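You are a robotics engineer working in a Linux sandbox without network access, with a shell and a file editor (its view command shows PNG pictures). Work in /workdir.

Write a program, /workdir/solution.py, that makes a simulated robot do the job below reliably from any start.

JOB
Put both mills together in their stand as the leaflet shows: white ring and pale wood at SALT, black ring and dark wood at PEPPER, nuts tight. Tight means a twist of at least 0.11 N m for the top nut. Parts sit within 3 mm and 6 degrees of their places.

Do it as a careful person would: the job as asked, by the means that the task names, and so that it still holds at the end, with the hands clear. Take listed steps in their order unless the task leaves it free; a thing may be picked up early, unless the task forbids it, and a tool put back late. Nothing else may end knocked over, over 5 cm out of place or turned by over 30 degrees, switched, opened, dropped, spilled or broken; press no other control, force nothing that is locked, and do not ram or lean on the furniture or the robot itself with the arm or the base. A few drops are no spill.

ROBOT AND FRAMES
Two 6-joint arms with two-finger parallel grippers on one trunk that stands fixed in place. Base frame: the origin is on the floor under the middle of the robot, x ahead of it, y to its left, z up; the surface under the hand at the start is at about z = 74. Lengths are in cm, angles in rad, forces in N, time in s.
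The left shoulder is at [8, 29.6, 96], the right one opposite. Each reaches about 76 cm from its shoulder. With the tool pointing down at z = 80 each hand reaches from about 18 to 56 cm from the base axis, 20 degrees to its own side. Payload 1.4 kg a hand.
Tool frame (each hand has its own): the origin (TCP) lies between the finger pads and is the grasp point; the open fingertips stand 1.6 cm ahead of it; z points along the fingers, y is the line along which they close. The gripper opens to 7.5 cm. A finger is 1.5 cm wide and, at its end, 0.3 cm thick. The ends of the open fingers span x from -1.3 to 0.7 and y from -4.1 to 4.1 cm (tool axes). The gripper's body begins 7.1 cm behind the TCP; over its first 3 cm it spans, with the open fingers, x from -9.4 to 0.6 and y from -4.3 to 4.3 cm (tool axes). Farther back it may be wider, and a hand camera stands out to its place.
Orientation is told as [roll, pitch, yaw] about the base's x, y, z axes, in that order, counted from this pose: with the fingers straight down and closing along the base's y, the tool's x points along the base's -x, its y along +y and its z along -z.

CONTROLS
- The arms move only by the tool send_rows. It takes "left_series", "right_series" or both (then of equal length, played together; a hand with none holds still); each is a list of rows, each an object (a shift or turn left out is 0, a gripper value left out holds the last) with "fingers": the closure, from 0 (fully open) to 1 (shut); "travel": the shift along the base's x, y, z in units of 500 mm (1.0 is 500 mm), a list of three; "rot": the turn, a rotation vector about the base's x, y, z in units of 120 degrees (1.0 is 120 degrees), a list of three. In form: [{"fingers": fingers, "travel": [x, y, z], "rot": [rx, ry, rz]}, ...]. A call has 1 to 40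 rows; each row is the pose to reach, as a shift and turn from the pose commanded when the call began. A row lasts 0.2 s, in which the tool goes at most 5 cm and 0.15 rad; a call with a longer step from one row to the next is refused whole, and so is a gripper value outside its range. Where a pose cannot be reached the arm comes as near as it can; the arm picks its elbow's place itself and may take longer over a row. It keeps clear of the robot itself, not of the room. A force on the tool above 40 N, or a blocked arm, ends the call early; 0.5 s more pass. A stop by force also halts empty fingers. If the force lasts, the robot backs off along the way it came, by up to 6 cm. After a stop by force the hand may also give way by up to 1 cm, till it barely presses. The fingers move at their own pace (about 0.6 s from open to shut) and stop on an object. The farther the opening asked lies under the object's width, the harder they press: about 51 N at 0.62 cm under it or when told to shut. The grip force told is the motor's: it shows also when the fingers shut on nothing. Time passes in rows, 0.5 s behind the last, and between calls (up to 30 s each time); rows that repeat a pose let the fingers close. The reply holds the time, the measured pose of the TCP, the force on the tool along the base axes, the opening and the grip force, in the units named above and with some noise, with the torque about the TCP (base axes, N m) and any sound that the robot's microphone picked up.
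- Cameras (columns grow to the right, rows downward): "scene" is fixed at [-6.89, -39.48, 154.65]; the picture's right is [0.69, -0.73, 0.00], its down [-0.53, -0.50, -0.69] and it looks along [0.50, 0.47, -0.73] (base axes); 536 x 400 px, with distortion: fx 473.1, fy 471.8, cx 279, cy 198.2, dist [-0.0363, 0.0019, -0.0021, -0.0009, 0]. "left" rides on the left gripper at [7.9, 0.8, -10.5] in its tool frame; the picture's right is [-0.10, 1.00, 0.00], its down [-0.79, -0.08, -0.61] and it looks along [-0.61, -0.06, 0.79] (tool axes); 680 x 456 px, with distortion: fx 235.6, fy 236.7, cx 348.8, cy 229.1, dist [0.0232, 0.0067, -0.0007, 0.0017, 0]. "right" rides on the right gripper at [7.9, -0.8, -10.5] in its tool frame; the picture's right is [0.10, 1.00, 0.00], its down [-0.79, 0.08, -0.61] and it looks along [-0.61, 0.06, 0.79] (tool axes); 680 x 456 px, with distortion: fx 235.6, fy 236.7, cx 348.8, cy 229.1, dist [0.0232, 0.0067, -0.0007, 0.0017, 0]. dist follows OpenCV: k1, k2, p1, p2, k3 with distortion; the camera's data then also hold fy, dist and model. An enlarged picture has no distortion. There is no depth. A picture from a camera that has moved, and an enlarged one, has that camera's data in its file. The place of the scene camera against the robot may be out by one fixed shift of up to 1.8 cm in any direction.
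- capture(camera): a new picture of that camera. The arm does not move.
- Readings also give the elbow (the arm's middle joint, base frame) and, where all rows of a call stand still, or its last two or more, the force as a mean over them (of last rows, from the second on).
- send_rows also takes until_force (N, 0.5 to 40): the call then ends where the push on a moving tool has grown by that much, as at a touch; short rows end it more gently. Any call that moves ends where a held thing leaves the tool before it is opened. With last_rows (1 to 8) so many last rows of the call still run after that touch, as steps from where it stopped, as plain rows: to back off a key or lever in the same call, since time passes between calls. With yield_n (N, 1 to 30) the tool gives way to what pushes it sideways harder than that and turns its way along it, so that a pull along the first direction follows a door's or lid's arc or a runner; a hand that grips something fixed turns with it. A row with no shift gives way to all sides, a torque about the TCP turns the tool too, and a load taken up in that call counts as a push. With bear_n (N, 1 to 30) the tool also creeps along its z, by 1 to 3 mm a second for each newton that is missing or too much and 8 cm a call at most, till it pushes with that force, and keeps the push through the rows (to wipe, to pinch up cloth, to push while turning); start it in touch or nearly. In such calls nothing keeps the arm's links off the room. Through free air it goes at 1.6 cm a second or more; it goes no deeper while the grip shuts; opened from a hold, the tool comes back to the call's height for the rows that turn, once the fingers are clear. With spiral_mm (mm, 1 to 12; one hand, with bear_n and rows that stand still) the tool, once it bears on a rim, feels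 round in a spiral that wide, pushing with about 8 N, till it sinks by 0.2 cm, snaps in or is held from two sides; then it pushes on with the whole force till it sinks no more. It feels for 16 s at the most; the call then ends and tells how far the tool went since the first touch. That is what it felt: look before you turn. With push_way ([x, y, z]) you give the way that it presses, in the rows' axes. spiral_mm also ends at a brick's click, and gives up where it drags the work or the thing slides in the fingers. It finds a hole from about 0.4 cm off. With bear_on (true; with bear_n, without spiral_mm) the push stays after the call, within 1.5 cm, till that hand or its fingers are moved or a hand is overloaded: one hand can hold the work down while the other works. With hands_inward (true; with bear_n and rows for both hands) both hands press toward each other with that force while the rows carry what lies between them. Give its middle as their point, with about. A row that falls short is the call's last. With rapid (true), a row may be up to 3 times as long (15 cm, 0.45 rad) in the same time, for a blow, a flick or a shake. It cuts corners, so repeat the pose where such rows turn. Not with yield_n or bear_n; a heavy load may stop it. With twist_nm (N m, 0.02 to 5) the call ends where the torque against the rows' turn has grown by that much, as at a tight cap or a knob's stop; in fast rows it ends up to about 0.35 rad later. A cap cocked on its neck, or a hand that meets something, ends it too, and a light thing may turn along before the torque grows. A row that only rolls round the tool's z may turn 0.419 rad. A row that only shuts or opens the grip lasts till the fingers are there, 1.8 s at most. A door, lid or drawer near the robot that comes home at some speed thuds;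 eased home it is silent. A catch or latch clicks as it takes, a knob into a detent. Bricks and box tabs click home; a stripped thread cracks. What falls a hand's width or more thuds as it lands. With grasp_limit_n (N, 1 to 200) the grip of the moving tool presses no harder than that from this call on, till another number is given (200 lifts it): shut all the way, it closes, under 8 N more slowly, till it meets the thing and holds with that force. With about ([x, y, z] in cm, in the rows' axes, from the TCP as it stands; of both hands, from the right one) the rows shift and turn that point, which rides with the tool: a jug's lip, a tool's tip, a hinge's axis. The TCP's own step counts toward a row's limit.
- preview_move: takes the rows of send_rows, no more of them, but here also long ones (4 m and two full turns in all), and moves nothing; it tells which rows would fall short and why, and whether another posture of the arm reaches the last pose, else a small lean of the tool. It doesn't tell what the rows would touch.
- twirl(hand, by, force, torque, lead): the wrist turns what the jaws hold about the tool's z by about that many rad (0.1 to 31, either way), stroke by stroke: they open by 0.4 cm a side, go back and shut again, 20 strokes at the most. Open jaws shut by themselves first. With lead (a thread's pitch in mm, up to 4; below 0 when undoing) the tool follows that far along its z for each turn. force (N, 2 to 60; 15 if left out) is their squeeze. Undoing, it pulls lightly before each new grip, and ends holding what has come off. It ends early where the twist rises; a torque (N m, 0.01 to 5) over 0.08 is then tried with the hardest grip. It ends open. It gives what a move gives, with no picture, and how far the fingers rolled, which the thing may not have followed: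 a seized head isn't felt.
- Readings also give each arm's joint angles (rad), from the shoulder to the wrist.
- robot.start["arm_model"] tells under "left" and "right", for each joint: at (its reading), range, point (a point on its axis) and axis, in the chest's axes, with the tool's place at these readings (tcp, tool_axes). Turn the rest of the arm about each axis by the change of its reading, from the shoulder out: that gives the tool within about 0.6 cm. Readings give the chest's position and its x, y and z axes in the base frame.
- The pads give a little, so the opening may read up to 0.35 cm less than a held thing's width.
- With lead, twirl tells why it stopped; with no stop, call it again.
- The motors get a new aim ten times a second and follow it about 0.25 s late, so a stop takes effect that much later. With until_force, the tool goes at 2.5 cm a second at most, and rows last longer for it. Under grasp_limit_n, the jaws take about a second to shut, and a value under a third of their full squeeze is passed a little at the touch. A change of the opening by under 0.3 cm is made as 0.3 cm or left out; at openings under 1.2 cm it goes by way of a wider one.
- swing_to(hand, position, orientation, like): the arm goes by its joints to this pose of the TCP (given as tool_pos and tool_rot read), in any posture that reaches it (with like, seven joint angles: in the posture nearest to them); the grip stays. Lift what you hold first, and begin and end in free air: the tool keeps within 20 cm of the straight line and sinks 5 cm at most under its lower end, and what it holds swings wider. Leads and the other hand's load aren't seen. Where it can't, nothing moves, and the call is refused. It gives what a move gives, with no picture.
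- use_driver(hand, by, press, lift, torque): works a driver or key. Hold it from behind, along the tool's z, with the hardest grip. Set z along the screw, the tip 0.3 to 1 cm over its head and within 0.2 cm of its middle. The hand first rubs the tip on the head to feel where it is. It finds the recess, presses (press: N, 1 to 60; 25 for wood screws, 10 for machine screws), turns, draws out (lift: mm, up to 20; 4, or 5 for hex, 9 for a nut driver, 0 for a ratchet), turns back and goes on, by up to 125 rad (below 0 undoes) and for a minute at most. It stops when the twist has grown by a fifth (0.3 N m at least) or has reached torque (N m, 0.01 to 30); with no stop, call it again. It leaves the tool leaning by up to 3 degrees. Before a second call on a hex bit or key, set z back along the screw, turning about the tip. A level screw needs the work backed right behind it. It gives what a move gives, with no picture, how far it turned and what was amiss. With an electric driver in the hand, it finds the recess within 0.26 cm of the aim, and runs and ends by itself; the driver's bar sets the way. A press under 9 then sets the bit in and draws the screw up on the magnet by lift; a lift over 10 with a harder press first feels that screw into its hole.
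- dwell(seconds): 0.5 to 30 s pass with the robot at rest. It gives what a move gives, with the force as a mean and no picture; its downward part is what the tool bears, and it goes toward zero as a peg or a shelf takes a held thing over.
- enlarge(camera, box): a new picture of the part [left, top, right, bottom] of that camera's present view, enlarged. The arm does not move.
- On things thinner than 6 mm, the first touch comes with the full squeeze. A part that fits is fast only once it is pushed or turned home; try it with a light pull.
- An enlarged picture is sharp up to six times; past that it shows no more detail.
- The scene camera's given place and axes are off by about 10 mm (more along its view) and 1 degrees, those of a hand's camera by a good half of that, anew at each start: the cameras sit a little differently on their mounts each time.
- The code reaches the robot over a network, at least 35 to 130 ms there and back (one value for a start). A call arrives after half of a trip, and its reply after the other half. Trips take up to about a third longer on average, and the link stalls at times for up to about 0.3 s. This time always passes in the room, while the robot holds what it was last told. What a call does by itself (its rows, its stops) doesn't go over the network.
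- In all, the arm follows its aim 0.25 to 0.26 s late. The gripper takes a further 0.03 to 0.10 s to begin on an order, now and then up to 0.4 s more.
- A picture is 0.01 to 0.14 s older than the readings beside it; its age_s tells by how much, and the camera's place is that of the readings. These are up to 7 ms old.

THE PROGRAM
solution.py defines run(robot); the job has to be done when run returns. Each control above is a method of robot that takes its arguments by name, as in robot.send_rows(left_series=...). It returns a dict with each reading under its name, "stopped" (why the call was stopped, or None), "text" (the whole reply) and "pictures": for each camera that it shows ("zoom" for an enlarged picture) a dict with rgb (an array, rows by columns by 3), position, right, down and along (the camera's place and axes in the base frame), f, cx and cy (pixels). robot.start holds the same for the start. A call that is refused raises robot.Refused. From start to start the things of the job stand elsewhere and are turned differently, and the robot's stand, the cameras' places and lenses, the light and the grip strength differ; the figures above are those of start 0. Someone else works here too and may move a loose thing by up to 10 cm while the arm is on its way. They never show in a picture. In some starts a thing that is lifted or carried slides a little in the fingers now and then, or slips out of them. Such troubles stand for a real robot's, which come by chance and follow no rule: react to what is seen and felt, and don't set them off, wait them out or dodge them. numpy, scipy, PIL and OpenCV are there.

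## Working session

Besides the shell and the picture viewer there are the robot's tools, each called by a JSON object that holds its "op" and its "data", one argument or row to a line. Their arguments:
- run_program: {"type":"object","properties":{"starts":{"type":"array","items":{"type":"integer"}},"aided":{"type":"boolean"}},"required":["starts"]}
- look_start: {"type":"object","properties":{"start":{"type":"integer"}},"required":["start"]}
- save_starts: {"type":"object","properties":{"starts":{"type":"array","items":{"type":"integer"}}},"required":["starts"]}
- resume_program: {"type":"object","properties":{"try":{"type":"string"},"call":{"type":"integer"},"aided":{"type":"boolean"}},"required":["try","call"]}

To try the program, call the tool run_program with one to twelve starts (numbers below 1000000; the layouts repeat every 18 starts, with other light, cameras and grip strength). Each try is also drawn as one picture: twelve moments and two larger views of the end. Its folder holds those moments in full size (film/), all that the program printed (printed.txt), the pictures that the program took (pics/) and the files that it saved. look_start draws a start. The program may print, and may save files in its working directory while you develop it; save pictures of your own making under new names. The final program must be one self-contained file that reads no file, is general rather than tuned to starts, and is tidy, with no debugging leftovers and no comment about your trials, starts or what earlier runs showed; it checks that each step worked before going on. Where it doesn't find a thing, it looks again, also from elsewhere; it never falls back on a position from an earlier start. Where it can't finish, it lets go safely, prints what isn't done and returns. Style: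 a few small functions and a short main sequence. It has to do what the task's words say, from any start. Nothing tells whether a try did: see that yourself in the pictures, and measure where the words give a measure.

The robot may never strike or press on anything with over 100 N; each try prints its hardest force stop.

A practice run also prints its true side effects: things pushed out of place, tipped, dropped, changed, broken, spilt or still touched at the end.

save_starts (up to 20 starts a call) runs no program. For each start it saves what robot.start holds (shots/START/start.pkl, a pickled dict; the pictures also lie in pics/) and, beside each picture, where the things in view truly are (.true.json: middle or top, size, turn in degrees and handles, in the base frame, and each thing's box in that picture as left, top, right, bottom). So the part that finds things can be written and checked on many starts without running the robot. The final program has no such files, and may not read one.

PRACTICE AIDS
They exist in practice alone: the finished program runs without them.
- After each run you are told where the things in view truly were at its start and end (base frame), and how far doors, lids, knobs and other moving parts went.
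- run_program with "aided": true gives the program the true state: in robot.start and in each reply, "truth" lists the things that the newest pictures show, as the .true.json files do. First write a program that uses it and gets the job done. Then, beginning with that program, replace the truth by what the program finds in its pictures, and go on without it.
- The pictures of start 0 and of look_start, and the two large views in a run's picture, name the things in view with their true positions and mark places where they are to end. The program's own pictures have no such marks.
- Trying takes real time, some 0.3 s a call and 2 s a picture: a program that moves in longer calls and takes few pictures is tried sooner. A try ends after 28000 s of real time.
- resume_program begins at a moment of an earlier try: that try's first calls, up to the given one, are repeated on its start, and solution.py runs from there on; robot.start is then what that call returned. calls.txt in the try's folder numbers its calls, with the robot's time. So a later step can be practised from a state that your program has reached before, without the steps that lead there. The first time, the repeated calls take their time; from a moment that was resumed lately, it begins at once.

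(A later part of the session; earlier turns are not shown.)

```bash
cd /workdir && cat src/80_handle.py src/84_mill.py
```

```text
# ---------------------------------------------------------------- looking at parts

def look_at(arm, part, margin=3.0):
    return arm.look(part.middle, max(part.kind.shape.height, 2 * part.kind.shape.radius) + margin)


def watch(bench, arm, points, work=None):
    """Takes the hand to where its camera sees the points; if the other hand is to go through the poses work,
    from their side and out of their way. Tells whether it got there."""
    aim, distance, dip, pan, nod = np.random.default_rng(0).uniform(
        [-np.pi, 22, 0.05, -0.25, -0.45], [np.pi, 48, 0.9, 0.25, -0.1], (8000, 5)).T
    eyes = np.mean(points, 0) - distance[:, None] * np.c_[np.cos(aim) * np.cos(dip), np.sin(aim) * np.cos(dip), -np.sin(dip)]
    tools = hand_pose(eyes, aim + pan, np.pi / 2 - dip - rad(37.5) - nod) @ shift(*-arm.mount[:3, 3])
    q, room = joint_room(arm, tools)
    score, usable = -distance / 15 - (dip / 0.6) ** 2, (room > 1) & (tools[:, 2, 3] > 92)
    if work is not None:
        score -= ((abs(wrap(aim - np.arctan2(work[0, 1, 2], work[0, 0, 2]))) - np.pi / 2) / 0.5) ** 2
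    best = np.flatnonzero(usable)[np.argsort(-score[usable])[:250]]
    if not len(best):
        return False
    busy = (arm.other, arm.other.pose if work is None else work)
    gaps = clearance(arm, tools[best], hand_balls(arm.width), bench.obstacles(arm_at=busy), q[best])
    sights = np.concatenate([p + unit(eyes[best] - p)[:, None] * np.arange(4.0, 20)[:, None] for p in points], 1)
    hidden = np.minimum(bench.obstacles().distance(np.pad(sights, ((0, 0), (0, 0), (0, 1)))) - 1, 0)
    order = np.argsort(-(score[best] + 1.5 * np.minimum(gaps - 5, 0) + 2 * hidden))
    return any(bench.try_to_go(arm, tools[best[k]]) for k in order[gaps[order] > 2.5][:12:3])


def views_of(bench, point, size):
    """Pictures of the point, one from each hand that can get a view of it, the nearer first."""
    views = []
    for arm in sorted(bench.arms, key=lambda arm: norm(point - SHOULDERS[arm.side])):
        bench.park(arm.other)
        if watch(bench, arm, [point]):
            views.append(arm.look(point, size))
    return views


def locate(bench, part, views, play, anyhow):
    """Measures a part that may be off by about play and, with anyhow, may rest in another way than was thought.
    Tells how well its outline was met."""
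    near = ([resting(part.kind.shape, part.pose, doubt, anyhow)] for doubt in (play, 2 * play + 0.2))
    others = ways_to_rest(bench, part.kind.shape, views[0], views[0].project(part.heart[None])[0]) if anyhow else ()
    best = bench.best_guess(views, *near, others)
    part.pose = spun_like(best.pose, part.pose)
    return best.quality


def inspect(bench, part):
    """Measures a part from both sides; tells whether it is really there."""
    views = views_of(bench, part.middle, 2 * part.kind.shape.radius + part.kind.shape.height + 5)
    there = bool(views) and locate(bench, part, views, 0.6, True) > Guess.SURE
    part.pose = levelled(bench, part)
    return there


def in_fingers(arm, play, slide=0.0, swing=0.0):
    """A guess for the held part, slid along its axis and swung between the pads by so much, give or take play."""
    pivot = arm.pose @ shift(*arm.hold.point)
    arm.held.pose = arm.part_pose
    pose = pivot @ spin(1, swing) @ inv(pivot) @ arm.part_pose @ shift(z=slide)
    turns = (play / 8, 0.045 if arm.held.kind is NUTS else play / 3, play / 8)
    return Guess(arm.held.kind.shape, pose, loose(pose, pivot, (play, 0.1, play), turns))


def check_grip(bench, arm, *watchers):
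    """Measures how the part lies in the fingers. A nut's outline is the same whether it leans towards the camera or
    away from it, so that a swing has to be seen by the other hand too."""
    part, height = arm.held, arm.held.kind.shape.height
    part.pose = arm.part_pose
    swings = [0] if part.kind is NUTS and not watchers else rad(np.arange(-36, 37, 12))
    wild = (in_fingers(arm, 0.4, *change) for change in grid(np.arange(-1.0 * (height // 4), height // 4 + 1), swings))
    views = [look_at(hand, part, 3.5 + 0.25 * height) for hand in (arm, *watchers)]
    best = bench.best_guess(views, [in_fingers(arm, 0.15)], [in_fingers(arm, 0.6)], wild)
    if best.qualities[0] < 0.6 or abs(arm.width - part.kind.width) > 0.75:
        raise Trouble(f"the {part.kind.name} is not properly in the hand")
    part.pose, arm.in_hand = best.pose, inv(arm.pose) @ best.pose


def find_square(arm):
    """Measures how the square foot of the held spindle is turned. It mirrors the table, so that it shows faintly."""
    for _ in range(3):
        pose = arm.part_pose
        view = arm.look(pose[:3, 3], 6)
        fits = [Fit(view, SPINDLE.foot, pose @ spin(2, turn), spread([0.03] * 3, 0.002, 0.002, 0.08), view.fingers)
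                for turn in rad(np.arange(-45, 45, 10))]
        best = max(fits, key=lambda fit: fit.quality)
        rivals = [fit.quality for fit in fits if abs(wrap(yaw_of(fit.pose) - yaw_of(best.pose), np.pi / 2)) > 0.15]
        if best.quality > max(rivals) + 0.15:
            arm.in_hand = arm.in_hand @ spin(2, yaw_of(inv(pose) @ best.pose))
            return
        arm.move(shift(z=1.0) @ arm.pose)
    raise Trouble("the spindle's foot was not made out")


# ---------------------------------------------------------------- picking up and setting down

def lift(bench, arm):
    """Lifts the held part off the table, or straight up out of a mill."""
    foot = arm.part_pose[:3, 3]
    arm.move(shift(z=max(arm.held.kind.entry + 2 - foot[2], 0) if bench.on_axis(foot) else LIFT) @ arm.pose, 0.8)


def pick_up(bench, move):
    """Closes in on the part, looking at it, and takes it. Tells False if it turns out to need another move."""
    arm, part, release, axis = move.arm, move.part, inv(move.grip), move.part.pose[:3, 2]
    least = 0.35 if part.kind is NUTS and not part.stands else 0.6  # a fallen nut's flanks mirror the table
    bench.park(arm.other)
    arm.open_to(part.kind.opening)
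    for back, play in ((14, 0.8), (BACK_OFF, 0.5), (4.0, 0.2), (1.2, 0.12)):
        goal = part.pose @ release @ shift(z=-back)
        if back < BACK_OFF:
            arm.move(goal)
        elif back == BACK_OFF or bench.is_free(arm, goal):
            bench.go(arm, goal)
        else:
            continue
        if locate(bench, part, [look_at(arm, part, 3 + 6 * play)], play, part.stands) < least:
            bench.lose(part)
        awkward = back >= BACK_OFF and ease_at(bench, arm, part, shift(z=0.2) @ part.pose, move.grip[None])[0, 0] < 0
        if awkward or axis @ part.pose[:3, 2] < np.cos(rad(15)):
            arm.move(arm.pose @ shift(z=min(back - BACK_OFF, 0)))
            return False
    arm.move(part.pose @ release)
    arm.settle(part.pose @ release, move.hold.point, 0.12)
    arm.grip(part.kind.force)
    arm.held, arm.hold, arm.in_hand = part, move.hold, inv(arm.pose) @ part.pose
    lift(bench, arm)
    check_grip(bench, arm)
    return True


def lower(arm, place):
    """Lowers the held part straight down to the place; tells how far above it something stopped it."""
    above = arm.part_pose[2, 3] - place[2, 3]
    while above > 0.1:
        arm.move(arm.holding(shift(z=max(above - 1.5, -0.3)) @ place), 0.5, touching=True)
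        before, above = above, arm.part_pose[2, 3] - place[2, 3]
        if above > before - 0.1:
            break
    return above


def let_go(arm):
    arm.relax()
    arm.held.pose = arm.part_pose
    arm.open_to(arm.held.kind.opening)
    arm.held = None
    arm.move(arm.pose @ shift(z=-BACK_OFF))


def set_down(bench, arm, places):
    """Puts the held part on the table, at the first of the places that the hand gets to."""
    part = arm.held
    for place in places:
        table = ease_at(bench, arm, part, place, arm.in_hand[None])[0]
        place = place @ spin(2, TURNS[table.argmax()])
        if table.max() > 0 and bench.room_round(part, place) > 0.8 and bench.try_to_go(arm, arm.holding(shift(z=LIFT) @ place)):
            lower(arm, shift(z=-0.3) @ place)
            let_go(arm)
            part.pose = place
            return
    raise Trouble(f"there is no place for the {part.kind.name}")


def put_aside(bench, arm):
    """Stands the held part on a free spot near by, or else lays it there."""
    set_down(bench, arm, [place for lying in (False, True) for place in free_places(bench, arm.held, arm.part_pose[:3, 3], lying)])


# ---------------------------------------------------------------- putting parts into a mill

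def landmarks(bench, mill, kind):
    """Guesses for what shows where a part of this kind goes in, the telling one first, and that point on it."""
    if kind is SPINDLES:
        return [Guess(STAND, bench.stand, spread([0.1] * 3, [0.002] * 3))], mill.socket
    below = {BARRELS: [RINGS], HEADS: [SPINDLES, BARRELS], NUTS: [HEADS]}[kind]
    guesses = []
    for part in map(mill.parts.get, below):
        lean = 0.012 if part.kind is SPINDLES else 0.008
        guesses.append(Guess(part.kind.shape, part.pose, spread(0.1, 0.1, 0.1, lean, lean, 0.01), 0.6 if part.kind is SPINDLES else None))
    return guesses, UP * (kind.gate - below[0].seat)


def find_gate(bench, hands, mill, gate):
    """Looks from the hands at the held part and at the place where it goes in; returns that place."""
    arm, kind = hands[0], hands[0].held.kind
    size = {SPINDLES: 9, BARRELS: 13, HEADS: 12, NUTS: 9}[kind]
    middle = gate + UP * {SPINDLES: 1.5, BARRELS: 3.5, HEADS: -1.0, NUTS: -1.5}[kind]
    held, (marks, point) = in_fingers(arm, 0.12), landmarks(bench, mill, kind)
    bench.measure([hand.look(middle, size) for hand in hands], held, *marks)
    if marks[0].quality < Guess.MET:
        raise Trouble(f"the place for the {kind.name} was not seen")
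    arm.in_hand = inv(arm.pose) @ held.pose
    if min(held.qualities) < 0.6:
        check_grip(bench, *hands)
    return carry(marks[0].pose, point[None])[0]


def shoulder_turn(arm, point, depth):
    """The turn of the joints that lowers the point by the shoulder alone, which strays least."""
    return np.array([0, depth / (norm(point[:2] - SHOULDERS[arm.side][:2]) - 2), 0, 0, 0, 0])


def enter(bench, hands, mill, yaw):
    """Pecks till the held part has gone into its close fit; returns where that is."""
    arm, kind = hands[0], hands[0].held.kind
    gate = np.r_[bench.socket(mill)[:2], kind.gate]

    def over(height):
        return arm.pose_at(arm.joints_for(arm.holding(upright(gate, yaw))) - shoulder_turn(arm, gate, height))

    for attempt in range(10):
        arm.move(over(0.9))
        if attempt % 3 == 2:
            check_grip(bench, *hands)
        arm.settle(over(0.7), arm.in_hand[:3, 3], 0.12)
        gate = find_gate(bench, hands, mill, gate)
        arm.settle(over(0.6), arm.in_hand[:3, 3], 0.05)
        for depth in (arm.part_pose[2, 3] - gate[2] + 0.6, 0.7):
            arm.drive(arm.joints + np.outer([0.4, 0.7, 1], shoulder_turn(arm, gate, depth)), touching=True)
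            if arm.part_pose[2, 3] < gate[2] - 0.3:
                return gate
    raise Trouble(f"the {kind.name} would not go in")


def push_home(arm, place):
    """Lowers the held part to its place. Where it catches, it is raised a little and goes down again circling."""
    angles = np.linspace(0, 2.5 * np.pi, 11)[1:]
    radii = 0.5 * (angles < angles[-1])
    circling = shift(radii * np.cos(angles), radii * np.sin(angles), -np.minimum(0.4 * angles, 1.5))
    for _ in range(4):
        above = lower(arm, place)
        if above < 0.35:
            return
        clear = shift(z=above + 0.45) @ place
        arm.move(arm.holding(clear))
        arm.settle(arm.holding(clear), arm.in_hand[:3, 3], 0.08)
        arm.follow(arm.holding(circling @ clear), touching=True)
    raise Trouble(f"the {arm.held.kind.name} would not go home")


def put_in(bench, arm, mill):
    """Puts the held part into the mill. Tells False if the hand can't, the way that it holds the part."""
    part, kind = arm.held, arm.held.kind
    if kind is SPINDLES:
        find_square(arm)
    table = ease_in(bench, arm, part, mill, arm.in_hand[None])[0]
    turn = table[::QUARTER].argmax() * QUARTER if kind is SPINDLES else table.argmax()
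    if table[turn] < 0:
        return False
    axis, yaw, low = bench.socket(mill)[:2], yaw_of(bench.stand) + TURNS[turn], lowest(kind, arm.in_hand)

    def at(height):
        return shift(*axis, height) @ spin(2, yaw)

    mill.begun = max(mill.begun, len(mill.parts) + 1)
    bench.go(arm, arm.holding(at(kind.entry + 2)))
    work = arm.holding(at(np.linspace(kind.entry + 2, low, 3)))
    watched = kind.gate and watch(bench, arm.other, at(np.array([kind.gate + 0.5, kind.gate - 0.5]))[:, :3, 3], work)
    hands = [arm, arm.other] if watched else [arm]
    check_grip(bench, arm)
    if kind.entry != kind.gate:
        arm.move(arm.holding(at(kind.entry + 1)))
        arm.settle(arm.holding(at(kind.entry + 1)), arm.in_hand[:3, 3], 0.15)
        push_home(arm, at(kind.gate + 1.5 if kind.gate else low + 0.3))
    if kind.gate:
        axis = enter(bench, hands, mill, yaw)[:2]
    if kind is NUTS:
        hands = [arm]
        bench.park(arm.other)
        run = clockwise_run(nut_ease(bench, arm, mill, arm.in_hand[None]))[0, turn]
        stroke(arm, at(arm.part_pose[2, 3]), TURNS[:max(run, 2)])
    elif kind.gate:
        push_home(arm, at(low))
    let_go(arm)
    part.pose = at(part.foot[2] if kind is NUTS else kind.seat)
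    if not sits(bench, mill, part, [look_at(hand, part) for hand in hands]):
        raise Trouble(f"the {kind.name} does not sit right")
    mill.parts[kind] = part
    return True


def sits(bench, mill, part, views):
    """Measures a part that is on the mill's axis, and tells whether it is home; a nut may still be on its way."""
    lean = 0.01 if part.kind in (HEADS, NUTS) else 0.03
    guess = Guess(part.kind.shape, part.pose, spread(0.12, 0.12, 0.45, lean, lean, 0.03))
    bench.measure(views, guess)
    off = guess.pose[:3, 3] - bench.in_mill(mill, part.kind.seat)[:3, 3]
    home = (guess.quality > Guess.SURE and norm(off[:2]) < 0.6 and guess.pose[2, 2] > np.cos(rad(5))
            and -0.45 < off[2] < (1.2 if part.kind is NUTS else 0.45))
    if part.kind is NUTS or not home:
        part.pose = guess.pose
    return home


# ---------------------------------------------------------------- screwing the nuts on

TIGHT, SCREW_GRIP, NUT_OPENING = 0.2, 30, 3.6


def nut_ease(bench, arm, mill, grips):
    way = bench.in_mill(mill, np.array([TIP, NUTS.seat]))
    return ease(arm, way, grips, NUTS.opening, bench.obstacles([arm.held, *mill.parts.values()]))


def stroke(arm, start, turns):
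    """Turns the nut clockwise from its pose start, pressing lightly; tells whether the twist rose to TIGHT."""
    return arm.follow(arm.holding(shift(z=-0.15) @ start @ spin(2, -turns[1:])), touching=True, twist_nm=TIGHT) == "twist"


def gap_under_nut(bench, arm, mill):
    """Measures the nut and the head; returns how far they are apart."""
    head, nut = mill.parts[HEADS], mill.parts[NUTS]
    for play in (0.1, 0.4):
        guesses = [Guess(part.kind.shape, part.pose, spread([play] * 3, [0.012] * 3)) for part in (nut, head)]
        bench.measure([arm.look(nut.foot - UP, 9)], *guesses)
        if min(guess.quality for guess in guesses) > Guess.MET:
            nut.pose, head.pose = (guess.pose for guess in guesses)
            return nut.foot[2] - head.foot[2] - HEAD.height
        arm.link.call("dwell", seconds=1.5)
    raise Trouble("the nut is not on its spindle")


def screw_on(bench, mill):
    """Turns the nut stroke by stroke till it is down on the head and the twist has risen twice running."""
    nut, grips = mill.parts[NUTS], grips_of(NUTS.mill_holds)
    tables = np.array([nut_ease(bench, arm, mill, grips) for arm in bench.arms])
    runs = clockwise_run(tables - 3.0)
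    scores = runs - np.array([[hold.cost] for hold in NUTS.mill_holds]) * 6 + 0.1 * tables
    side, choice, turn = np.unravel_index(scores.argmax(), scores.shape)
    arm, hold, turns = bench.arms[side], NUTS.mill_holds[choice], TURNS[:runs[side, choice, turn]]
    if len(turns) < 4:
        raise Trouble("no hand can turn the nut")
    yaw, arm.in_hand, idle, stops = yaw_of(bench.stand) + TURNS[turn], hold.pose, 0, 0
    bench.park(arm.other)
    arm.open_to(NUT_OPENING)
    bench.go(arm, arm.holding(upright(nut.foot, yaw)) @ shift(z=-BACK_OFF))
    gap_under_nut(bench, arm, mill)
    arm.move(arm.holding(upright(nut.foot, yaw)))
    for _ in range(int(rad(3300) / turns[-1])):
        gap = gap_under_nut(bench, arm, mill)
        start, idle = upright(nut.foot, yaw), idle + (gap < -0.05)
        arm.settle(arm.holding(start), hold.point, 0.12)
        arm.grip(SCREW_GRIP if idle < 5 else 1.5 * SCREW_GRIP)
        gripped = abs(arm.width - NUTS.width) < 0.25
        stops = stops + 1 if gripped and stroke(arm, start, turns) and gap < 0.1 else 0
        mill.tight = stops == 2
        arm.relax()
        arm.open_to(NUT_OPENING)
        if mill.tight:
            break
        turned = wrap(yaw - yaw_of(arm.part_pose) - np.pi / 2) + np.pi / 2
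        arm.follow(arm.holding(start @ spin(2, -np.linspace(turned, 0, 12)[1:])))
    arm.move(arm.pose @ shift(z=-BACK_OFF))
    if not mill.tight:
        raise Trouble("the nut does not get tight")
```

```bash
cd /workdir && ls runs/024 runs/024/*87* | head -40; python3 dev/report.py 024 | sed -n '/^== .*87/,/^== .*88/p' | head -90
```

```text
== 024_start77 yaw err -0.3 votes 3.52 | [1001 p306 1857.2] END real 2870 | picks 16 replans 2 gates 8 strokes 37 settlefail 1 | salt mill is together and tight. pepper mill is together and tight.
     [ 391 p131  552.8] TEXT DROP nut from [60.31 22.98 82.49]
     [ 394 p131  561.2] TROUBLE dropped on purpose @ ['add_part', 'put_in', 'put_in', 'go', 'try_to_go', 'travel', 'follow', 'drive']
     [ 455 p162  689.3]     b [161] NUT round 2 q [0.79] d [-0.03  0.03  0.03] turn 180 all [0.41, 0.41, 0.79]
     [ 461 p164  706.0]   INSPECT True nut foot [52.08 23.03 75.8 ] ax [0. 0.]
     [ 635 p194 1067.5]   INSPECT True nut foot [52.07 23.1  75.8 ] ax [0. 0.]
     [ 659 p200 1141.7]   INSPECT True nut foot [37.93 59.17 75.08] ax [-41.6  39.4] | err [ 0.45  0.03 -0.02] z 74.0 tilt 89 yaw 46.0
     [ 673 p205 1160.0] TEXT DROP nut from [43.11 51.31 80.84]
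     [ 676 p205 1168.9] TROUBLE dropped on purpose @ ['add_part', 'put_in', 'put_in', 'go', 'try_to_go', 'travel', 'follow', 'drive']
     [ 734 p235 1273.5] TROUBLE the nut is not on its spindle @ ['screw_on', 'gap_under_nut']
     [ 794 p266 1396.9]     b [265] NUT round 2 q [0.78] d [-0.02  0.44  0.  ] turn 180 all [0.5, 0.51, 0.78]
     [ 800 p268 1417.8]   INSPECT True nut foot [44.73 47.76 75.8 ] ax [-0.  0.] | err [ 0.29 -0.1  -0.  ] z 74.0 tilt 180 yaw 21.0
     [ 827 p275 1501.2]   INSPECT True nut foot [27.68 53.67 75.08] ax [-40.9  40.2] | err [0.01 0.14 0.08] z 73.7 tilt 90 yaw -134.0
== 024_start80 yaw err 0.2 votes -3.14 | [1048 p306 1842.5] END real 3183 | picks 14 replans 1 gates 8 strokes 41 settlefail 0 | salt mill is together and tight. pepper mill is together and tight.
     [ 166 p 79  276.7] TROUBLE the ring is not where it was @ ['add_part', 'pick_up', 'lose']
     [ 644 p193 1063.1] TEXT DROP nut from [ 58.64 -19.38  81.3 ]
     [ 647 p193 1071.5] TROUBLE dropped on purpose @ ['add_part', 'put_in', 'put_in', 'go', 'try_to_go', 'travel', 'follow', 'drive']
     [ 697 p221 1150.2] MAKE_ROOM nut False
     [ 697 p221 1150.2] TROUBLE no nut for the pepper mill is within reach @ ['add_part']
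     [ 755 p252 1262.1]     b [251] NUT round 2 q [0.88] d [-0.01  0.02  0.24] turn 88 all [0.37, 0.36, 0.88]
     [ 762 p254 1287.8]   INSPECT True nut foot [ 46.85 -22.09  75.08] ax [56.4 10.1] | err [-0.11 -0.06 -0.02] z 73.5 tilt 89 yaw -79.0
     [ 787 p260 1364.1]   INSPECT True nut foot [ 31.92 -18.8   75.08] ax [-0.8 57.3] | err [-0.14  0.08 -0.02] z 73.5 tilt 89 yaw 0.0
== 024_start81 yaw err 0.0 votes -3.35 | [ 806 p200 1357.0] END real 2440 | picks 12 replans 0 gates 8 strokes 37 settlefail 0 | salt mill is together and tight. pepper mill is together and tight.
     [ 227 p 88  319.3] FETCH [70.16  3.71 73.96]
     [ 232 p 90  334.6]   INSPECT True nut foot [70.23  3.49 74.  ] ax [0. 0.] | err [-0.16  0.15  0.  ] z 74.0 tilt 0 yaw -80.0
== 024_start83 yaw err 0.4 votes -3.00 | [ 784 p199 1404.0] END real 2569 | picks 11 replans 0 gates 8 strokes 40 settlefail 1 | salt mill is together and tight. pepper mill is together and tight.
     [ 215 p 89  326.3] FETCH [78.42 32.47 73.99]
     [ 220 p 91  343.1]   INSPECT True nut foot [78.75 32.69 74.  ] ax [0. 0.] | err [-0.18  0.22  0.  ] z 74.0 tilt 0 yaw 170.0
== 024_start85 yaw err -0.3 votes 3.25 | [ 780 p204 1476.7] END real 2506 | picks 12 replans 0 gates 8 strokes 36 settlefail 1 | salt mill is together and tight. pepper mill is together and tight.
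     [ 101 p 56  182.1]   INSPECT True barrel foot [ 14.35 -62.02  76.75] ax [-7.  56.8] | err [-0.19 -0.07  0.1 ] z 73.1 tilt 92 yaw -174.0
     [ 223 p 91  373.9] FETCH [ 78.17 -18.58  73.99]
     [ 229 p 93  398.2]   INSPECT True nut foot [ 78.48 -18.56  74.  ] ax [0. 0.] | err [ 0.04 -0.07  0.  ] z 74.0 tilt 0 yaw -116.0
     [ 308 p111  540.0]   INSPECT True barrel foot [ 14.41 -61.94  76.75] ax [-6.6 56.9] | err [-0.11  0.02  0.1 ] z 73.1 tilt 92 yaw -174.0
     [ 341 p117  632.6]   INSPECT True barrel foot [ 25.22 -50.92  76.75] ax [-40.2 -40.8] | err [-0.16 -0.11  0.1 ] z 73.1 tilt 92 yaw -45.0
== 024_start86 yaw err -0.2 votes -2.95 | [ 817 p201 1403.5] END real 2642 | picks 11 replans 0 gates 8 strokes 40 settlefail 1 | salt mill is together and tight. pepper mill is together and tight.
     [ 228 p 92  335.6] FETCH [72.76 -6.75 73.96]
     [ 234 p 94  357.9]   INSPECT True nut foot [73.04 -6.42 74.  ] ax [0. 0.] | err [0.07 0.27 0.  ] z 74.0 tilt 0 yaw -147.0
== 024_start87 yaw err 0.5 votes 3.18 | [1160 p430 2068.8] END real 2800 | picks 15 replans 1 gates 9 strokes 23 settlefail 0 | salt mill is together and tight. pepper mill lacks: tightening.
     [ 145 p 68  236.9]     b [67] SPINDLE round 2 q [0.84] d [-0.08  0.14 -1.58] turn 2 all [0.62, 0.59, 0.84]
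     [ 168 p 75  278.3] TROUBLE the ring is not where it was @ ['add_part', 'pick_up', 'lose']
     [ 412 p151  629.6] STOPPED send_rows stopped in row 6 (left hand): the held thing left the tool; the commanded pose is now the measured one
     [ 412 p151  629.6] TROUBLE the left arm was stopped (stopped in row 6 (left hand): the held thing left the tool; the commanded pose is now the measured one) @ ['add_part', 'put_in', 'put_in', 'go', 'try_to_go', 'travel', 'follow',
     [ 519 p196  816.4] TEXT DROP nut from [ 51.56 -13.52  79.85]
     [ 522 p196  825.1] TROUBLE dropped on purpose @ ['add_part', 'put_in', 'put_in', 'go', 'try_to_go', 'travel', 'follow', 'drive']
     [ 582 p227  946.4]     b [226] NUT round 2 q [0.89] d [-0.18  0.07  0.33] turn 89 all [0.39, 0.37, 0.89]
     [ 588 p229  965.0]   INSPECT True nut foot [ 47.09 -10.36  75.08] ax [ 42.7 -38.2] | err [-0.31  0.09  0.08] z 73.7 tilt 90 yaw -131.0
     [ 830 p269 1419.0]   INSPECT True nut foot [ 47.2  -10.39  75.08] ax [ 42.9 -38. ] | err [-0.2   0.05  0.08] z 73.7 tilt 90 yaw -131.0
     [ 856 p276 1497.5]   INSPECT True nut foot [ 31.04 -11.95  75.08] ax [57.3  0.9] | err [-0.44 -0.09  0.08] z 73.7 tilt 90 yaw -89.0
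     [ 870 p280 1523.7] TEXT DROP nut from [ 31.43 -11.56  82.3 ]
     [ 873 p280 1532.5] TROUBLE dropped on purpose @ ['add_part', 'put_in', 'put_in', 'go', 'try_to_go', 'travel', 'follow', 'drive']
     [ 931 p310 1639.9] TROUBLE the nut is not on its spindle @ ['screw_on', 'gap_under_nut']
     [ 988 p340 1743.8] TROUBLE the nut is not on its spindle @ ['screw_on', 'gap_under_nut']
     [1045 p370 1851.4] TROUBLE the nut is not on its spindle @ ['screw_on', 'gap_under_nut']
     [1102 p400 1959.0] TROUBLE the nut is not on its spindle @ ['screw_on', 'gap_under_nut']
     [1159 p430 2063.1] TROUBLE the nut is not on its spindle @ ['screw_on', 'gap_under_nut']
== 024_start88 yaw err -1.0 votes -2.91 | [ 905 p237 1501.3] END real 2601 | picks 12 replans 0 gates 9 strokes 44 settlefail 0 | salt mill is together and tight. pepper mill is together and tight.ls: cannot access 'runs/024': No such file or directory
ls: cannot access 'runs/024/*87*': No such file or directory
```

```bash
cd /workdir && ls runs | tail -15; cat dev/show.py; cat dev/hooks.py | head -150; sed -n '870,935p' /dev/null; grep -n "" runs/024_start87/log.txt | sed -n '/\[ 873/,/\[ 988/p' | cut -c1-220 | head -60
```

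```text
022_start66
022_start69
023_start69
024_start73
024_start75
024_start76
024_start77
024_start80
024_start81
024_start83
024_start85
024_start86
024_start87
024_start88
024_start89
"""python3 dev/show.py [cols scale] RUN:pic ... : pictures with all fits made in them (cyan prior, red result)"""
exec(open('/workdir/dev/lib.py').read())
A=sys.argv[1:]; cols,scale=(int(A.pop(0)),float(A.pop(0))) if ':' not in A[0] else (3,.75); R={}; ims=[]
for a in A:
    d,ps=a.split(':'); d=d if '_' in d else d.replace('/','_start'); r=R.setdefault(d,None) or Run(d); R[d]=r
    for p in map(int,ps.split(',')):
        F=[e for e in r.fits if e['index']==p]; F=list({str(e['shape']):e for e in sorted(F,key=lambda e:e['quality'])}.values())
        v=r.view(p,F[0]['cam'] if F else None); items=[]
        for e in F:
            h=[(get_shape(n),q) for n,q in e['hiders']]; sh=get_shape(e['shape']); M=v.pose@inv(e['cam'])
            items+=[(sh,M@e['T'],(255,200,0),h),(sh,M@e['pose'],(0,0,255),h)]
        ims.append(label(draw(v,items),f"{d} p{p} {v.side}\n"+' '.join(f"{e['shape']} {e['quality']:.2f}" for e in F)))
sheet(ims,'/workdir/tmp/a.png',cols,scale)


# ======================= dev hooks
import pickle, time, traceback, io
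np.set_printoptions(precision=2, suppress=True, linewidth=220)
LOG = []; _T0 = time.time(); _N = {'pic': 0, 'call': 0}; _LINK = []; _B = []
_TXT = open('log.txt', 'w')
def dbg(*a):
    t = _LINK[0].now['clock'] if _LINK else 0
    print(f"[{_N['call']:4d} p{_N['pic']:3d} {t:6.1f}]", *a, file=_TXT, flush=True)
def save_log(): pickle.dump(LOG, open('log.pkl', 'wb'))
_call = Link.call
def call(self, control, **a):
    if not _LINK: _LINK.append(self)
    r = _call(self, control, **a); _N['call'] += 1
    if control in ('enlarge', 'capture'): _N['pic'] += 1
    LOG.append(dict(kind='call', n=_N['call'], control=control, side=[k for k in a if 'series' in k], opts={k: v for k, v in a.items() if 'series' not in k},
                    now={k: v for k, v in r.items() if k not in ('pictures', 'arm_model')}))
    if r['stopped']: dbg('STOPPED', control, r['stopped'])
    for line in r['text'].split('\n'):
        if any(w in line.lower() for w in ('sound', 'thud', 'crack', 'click', 'short', 'heard')): dbg('TEXT', line[:200])
    return r
Link.call = call
def shape_name(s):
    if isinstance(s, Fingers): return ('Fingers', 2 * s.half)
    if s is SPINDLE.foot: return 'FOOT'
    for k, v in globals().items():
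        if v is s and k.isupper(): return k
_view = View.__init__
def view_init(self, picture, pose, arm):
    _view(self, picture, pose, arm); self.index = _N['pic'] - 1
    LOG.append(dict(kind='view', index=self.index, pose=pose, truth=_LINK[0].now.get('truth'), side=arm.side, reading=arm.reading, slack=arm.slack,
                    tool=arm.pose, width=arm.width, table_tint=arm.table_tint, fingers=[(shape_name(h), p) for h, p in self.fingers]))
View.__init__ = view_init
_fit = Fit.__init__
def fit_init(self, view, shape, T, cov, hiders=()):
    _fit(self, view, shape, T, cov, hiders)
    LOG.append(dict(kind='fit', index=view.index, cam=view.pose, shape=shape_name(shape), T=T, cov=cov, hiders=[(shape_name(h), p) for h, p in hiders],
                    pose=self.pose, post=self.cov, quality=self.quality, visible=self.visible))
Fit.__init__ = fit_init
def truth(word): return [t for t in (_LINK[0].now.get('truth') or []) if word in t['name']]
_G = [np.zeros(3)]
def tr_of(word, near):
    c = truth(word)
    return min(c, key=lambda t: norm(np.array(t['centre']) + _G[0] - near)) if c else None
def tshow(part, tag, arm=None):
    P = arm.part_pose if arm else part.pose; mid = carry(P, part.kind.shape.middle[None])[0]; t = tr_of(part.kind.name, mid)
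    s = f"  {tag:7s} {part.kind.name} foot {P[:3, 3]} ax {np.degrees(P[:2, 2]).round(1)}"
    if t: s += f" | err {mid - _G[0] - t['centre']} z {t['foot_top_z'][0]} tilt {t['tilt']} yaw {t['yaw']}"
    if part.kind is SPINDLES: s += f" myyaw {np.degrees(yaw_of(P)):.1f}"
    if arm: s += f" | w {arm.width} F {np.round(arm.read('ft_force')).astype(int)}"
    dbg(s)
def traced(name, after=None, before=None):
    f = globals()[name]
    def g(*a, **k):
        n = _N['call']
        if before: before(*a, **k)
        r = f(*a, **k)
        if after: after(r, _N['call'] - n, *a, **k)
        return r
    globals()[name] = g
_settle = Arm.settle
def settle(self, goal, point, within, tries=10):
    n = _N['call']; r = _settle(self, goal, point, within, tries); off = displacement(self.pose @ shift(*point), goal @ shift(*point))
    LOG.append(dict(kind='settle', ok=r, n=_N['call'] - n, within=within, off=off))
    if not r: dbg('   settle failed; off mm', off[:3] * 10, 'deg', np.degrees(off[3:]))
    return r
Arm.settle = settle
_measure = measure; _QUIET = [0]
def measure(views, guesses, hiders):
    before, cams = [g.pose for g in guesses], [v.pose for v in views]; _measure(views, guesses, hiders)
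    if _QUIET[0] <= 0:
        dbg('    m', [v.index for v in views], *[f"{shape_name(g.shape)} q{np.round(g.qualities, 2)} d{displacement(b @ shift(*g.shape.middle), g.pose @ shift(*g.shape.middle))[:3].round(2)}" for g, b in zip(guesses, before)])
_best = Bench.best_guess
def best_guess(self, views, *rounds):
    seen = []
    def watchd(r, k):
        for g in r: seen.append((k, g, g.pose)); yield g
    _QUIET[0] += 1
    try: best = _best(self, views, *[watchd(r, k) for k, r in enumerate(rounds)])
    finally: _QUIET[0] -= 1
    k = next(k for k, g, _ in seen if g is best); p0 = seen[0][2]; d = displacement(p0 @ shift(*best.shape.middle), best.pose @ shift(*best.shape.middle))
    dbg('    b', [v.index for v in views], shape_name(best.shape), 'round', k, 'q', np.round(best.qualities, 2), 'd', d[:3].round(2), 'turn %.0f' % np.degrees(np.arccos(min(1, p0[:3, 2] @ best.pose[:3, 2]))),
        'all', [round(float(max(min(g.qualities) for j, g, _ in seen if j == r)), 2) for r in sorted({j for j, _, _ in seen})])
    return best
Bench.best_guess = best_guess
def after_cal(r, n, bench):
    st = [t for e in LOG if e['kind'] == 'view' for t in e['truth'] or [] if 'stand' in t['name']]
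    dbg('CAL stand', bench.stand[:3, 3], np.degrees(yaw_of(bench.stand)).round(1), 'salt', bench.mills[0].socket, 'truth', st and (st[-1]['centre'], st[-1]['yaw']))
    if st: _G[0] = np.r_[bench.stand[:2, 3] - st[-1]['centre'][:2], 0]
traced('calibrate', after_cal)
_observe = Calibration.observe
def observe(self, arm):
    b = arm.pose; ok = _observe(self, arm); f = max([e for e in LOG if e['kind'] == 'fit'][-2:], key=lambda e: e['quality']); d = displacement(b, arm.pose)
    dbg('  cal', arm.side, ok, 'votes %.2f' % self.votes, 'q %.2f vis %.2f' % (f['quality'], f['visible']), 'shift', d[:3], np.degrees(d[3:])); return ok
Calibration.observe = observe
traced('measure_mount', lambda r, n, arm: dbg('mount', arm.side, arm.mount[:3, 3] - arm.given_mount[:3, 3], np.round([e['quality'] for e in LOG if e['kind'] == 'fit'][-3:], 2), 'tint', arm.table_tint))
traced('gather', lambda *a: _QUIET.__setitem__(0, 0), lambda *a: _QUIET.__setitem__(0, 1))
traced('survey', lambda r, n, b: dbg('SURVEY', [(p.kind.name[:2] + {None: '', True: 'P', False: 'D'}[None if p.pale is None else bool(p.pale)], *p.foot[:2].round(1).tolist(), *([] if p.stands else ['tilt', int(np.degrees(np.arccos(p.pose[2, 2])))])) for p in b.parts], 'missing', [k.name for k in b.missing()], 'leaflet', b.leaflet is not NO_LEAFLET))
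traced('pick_up', lambda r, n, b, m: r or dbg('  replan'), lambda b, m: dbg('PICK', m.part.kind.name, m.arm.side, m.part.foot, 'angle', np.degrees(np.arccos(-m.hold.pose[2, 2])).round(), 'score %.1f' % m.score, 'to', None if m.place is None else m.place if m.place.ndim == 1 else m.place[:3, 3]))
traced('put_in', lambda r, n, b, arm, mill: dbg('  put_in', r), lambda b, arm, mill: dbg('PUT', arm.held.kind.name, mill.name, b.socket(mill)))
traced('locate', lambda r, n, b, part, view, play, anyhow: (play < 0.15 or r < 0.6) and tshow(part, f'locate {r:.2f}'))
traced('inspect', lambda r, n, b, part: tshow(part, f'INSPECT {r}'))
traced('check_grip', lambda r, n, bench, arm, *w: tshow(arm.held, 'grip', arm))
traced('find_square', lambda r, n, arm: (dbg('   square', [(round(float(np.degrees(wrap(yaw_of(e['pose']), np.pi / 2)))), round(float(e['quality']), 2)) for e in sorted([e for e in LOG if e['kind'] == 'fit'][-9:], key=lambda e: -e['quality'])[:5]]), tshow(arm.held, 'square', arm)))
traced('find_gate', lambda r, n, b, hands, mill, gate: dbg('   gate', r, 'from socket', (r - b.socket(mill))[:2]))
traced('enter', lambda r, n, b, hands, *a: tshow(hands[0].held, 'in', hands[0]))
traced('lower', lambda r, n, arm, place: dbg('   lower', n, 'above %.2f' % r, 'off', (arm.part_pose - place)[:2, 3]))
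traced('watch', lambda r, n, b, arm, *a: dbg('   watch', r, arm.side, arm.pose[:3, 3]))
traced('sits', lambda r, n, b, mill, part, v: tshow(part, f'sits {r}'))
traced('stroke', lambda r, n, arm, start, turns: dbg('   stroke', r, len(turns), 'Tz', arm.read('ft_torque')[2], 'w', arm.width, 'F', np.round(arm.read('ft_force')).astype(int), 'left', np.degrees(wrap(yaw_of(arm.part_pose) - yaw_of(start) + turns[-1])).round(), [(t['foot_top_z'][0], t['yaw'], t['tilt']) for t in [tr_of('nut', start[:3, 3])] if t]))
traced('gap_under_nut', lambda r, n, *a: dbg('   gap %.2f' % r))
traced('screw_on', None, lambda b, mill: dbg('SCREW', mill.name))
traced('set_down', lambda r, n, *a: dbg('  set down'))
traced('make_room', lambda r, n, b, part: dbg('MAKE_ROOM', part.kind.name, bool(r)))
traced('likeness', lambda r, n, b, v, part: _QUIET.__setitem__(0, _QUIET[0] - 1), lambda *a: _QUIET.__setitem__(0, _QUIET[0] + 1))
traced('take_off', None, lambda b, mill: dbg('TAKE_OFF', mill.name))
traced('fetch', None, lambda b, nut: dbg('FETCH', nut.foot))
traced('take_stock', lambda r, n, b, mill: dbg('STOCK', mill.name, mill.begun, '->', len(mill.parts)))
traced('is_stuck', lambda r, n, b, mill, part, v: (_QUIET.__setitem__(0, 0), tshow(part, f'stuck {r}')), lambda *a: _QUIET.__setitem__(0, 1))
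def state_of(b):
    idx = lambda p: next((i for i, q in enumerate(b.parts) if q is p), None)
    return dict(arms=[dict(errors=a.errors, slack=a.slack, ahead=a.ahead, mount=a.mount, given_mount=a.given_mount, table_tint=a.table_tint) for a in b.arms],
                parts=[(KINDS.index(p.kind), p.pale, p.pose) for p in b.parts], stand=b.stand, leaflet=b.leaflet, known=b.known,
                table=None if b.table is None else (b.table[::4, ::4] * 100).astype(np.int8), G=_G[0],
                mills=[dict(socket=m.socket, tight=m.tight, begun=m.begun, parts=[idx(p) for p in m.parts.values()]) for m in b.mills],
                held=[a.held and (idx(a.held), a.held.kind.holds.index(a.hold), a.in_hand) for a in b.arms])
_next = next_step; MAX_TROUBLE = [4]
def next_step(b):
    LOG.append(dict(kind='state', call=_N['call'], state=state_of(b))); save_log()
    try: return _next(b)
    except Trouble as t:
        dbg('TROUBLE', t, '@', [f.name for f in traceback.extract_tb(t.__traceback__) if f.name not in ('g', 'next_step')]); MAX_TROUBLE[0] -= 1
        if MAX_TROUBLE[0] < 0: return True
        raise
_run = run
def run(robot):
    try: _run(robot)
    except Exception: dbg(traceback.format_exc()); print(traceback.format_exc()[-400:])
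    finally: save_log(); dbg('END real', round(time.time() - _T0))
377:[ 873 p280 1532.5] TROUBLE dropped on purpose @ ['add_part', 'put_in', 'put_in', 'go', 'try_to_go', 'travel', 'follow', 'drive']
378:[ 912 p304 1577.0]     m [282, 283, 295, 284] STAND q[0.99 0.99 0.98 0.98] d[-0.08  0.12 -0.  ]
379:[ 914 p304 1585.1]    watch True left [53.65 12.38 92.74]
380:[ 917 p305 1597.9]    watch True right [46.23  6.57 96.9 ]
381:[ 918 p306 1597.9]     m [304, 305] NUT q[0.63 0.8 ] d[ 0.06 -0.02 -0.11]
382:[ 918 p306 1597.9]   sits True nut foot [56.03  2.48 89.29] ax [-0.2 -0.1] | err [ 0.05 -0.08 -0.11] z 89.4 tilt 0 yaw 127.0
383:[ 918 p306 1597.9] STOCK salt 5 -> 5
384:[ 920 p306 1610.8]    watch True left [42.47 13.9  92.94]
385:[ 923 p307 1621.9]    watch True right [36.27 -1.17 93.49]
386:[ 924 p308 1621.9]     m [306, 307] NUT q[0.52 0.77] d[ 0.14  0.06 -0.31]
387:[ 924 p308 1621.9]   sits True nut foot [44.57  3.88 89.09] ax [1.2 0.2] | err [-11.39   1.33  -0.31] z 89.4 tilt 0 yaw 127.0
388:[ 924 p308 1621.9] STOCK pepper 5 -> 5
389:[ 924 p308 1621.9] SURVEY [('sp', 56.0, 2.5), ('riP', 56.0, 2.5), ('baP', 56.0, 2.5), ('heP', 56.0, 2.5), ('nu', 56.0, 2.5), ('sp', 44.4, 3.8), ('riD', 44.4, 3.8), ('baD', 44.4, 3.8), ('heD', 44.4, 3.8), ('nu', 44.6,
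390:[ 924 p308 1621.9] SCREW pepper
391:[ 928 p309 1635.0]     m [308] NUT q[0.14] d[0. 0. 0.] HEAD q[0.94] d[0.1  0.12 0.09]
392:[ 930 p310 1637.4]     m [309] NUT q[0.29] d[0. 0. 0.] HEAD q[0.94] d[0.16 0.16 0.03]
393:[ 931 p310 1639.9] TROUBLE the nut is not on its spindle @ ['screw_on', 'gap_under_nut']
394:[ 969 p334 1683.9]     m [312, 313, 325, 314] STAND q[0.96 0.99 0.99 0.98] d[-0.06  0.03 -0.  ]
395:[ 971 p334 1692.2]    watch True left [53.91 12.36 92.93]
396:[ 974 p335 1703.4]    watch True right [49.3  -3.85 95.04]
397:[ 975 p336 1703.4]     m [334, 335] NUT q[0.78 0.88] d[ 0.07  0.08 -0.06]
398:[ 975 p336 1703.4]   sits True nut foot [56.03  2.55 89.34] ax [0.3 1.7] | err [ 0.06  0.02 -0.06] z 89.4 tilt 0 yaw 127.0
399:[ 975 p336 1703.4] STOCK salt 5 -> 5
400:[ 977 p336 1714.6]    watch True left [42.52 14.08 92.98]
401:[ 980 p337 1726.0]    watch True right [36.24 -1.15 93.29]
402:[ 981 p338 1726.0]     m [336, 337] NUT q[0.52 0.75] d[ 0.15  0.05 -0.41]
403:[ 981 p338 1726.0]   sits True nut foot [44.57  3.88 88.99] ax [ 1.1 -0.2] | err [-11.38   1.32  -0.41] z 89.4 tilt 0 yaw 127.0
404:[ 981 p338 1726.0] STOCK pepper 5 -> 5
405:[ 981 p338 1726.0] SURVEY [('sp', 56.0, 2.5), ('riP', 56.0, 2.5), ('baP', 56.0, 2.5), ('heP', 56.0, 2.5), ('nu', 56.0, 2.6), ('sp', 44.4, 3.8), ('riD', 44.4, 3.8), ('baD', 44.4, 3.8), ('heD', 44.4, 3.8), ('nu', 44.6,
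406:[ 981 p338 1726.0] SCREW pepper
407:[ 985 p339 1739.0]     m [338] NUT q[0.14] d[0. 0. 0.] HEAD q[0.93] d[0.11 0.08 0.08]
408:[ 987 p340 1741.4]     m [339] NUT q[0.36] d[0. 0. 0.] HEAD q[0.94] d[0.17 0.12 0.01]
409:[ 988 p340 1743.8] TROUBLE the nut is not on its spindle @ ['screw_on', 'gap_under_nut']
```

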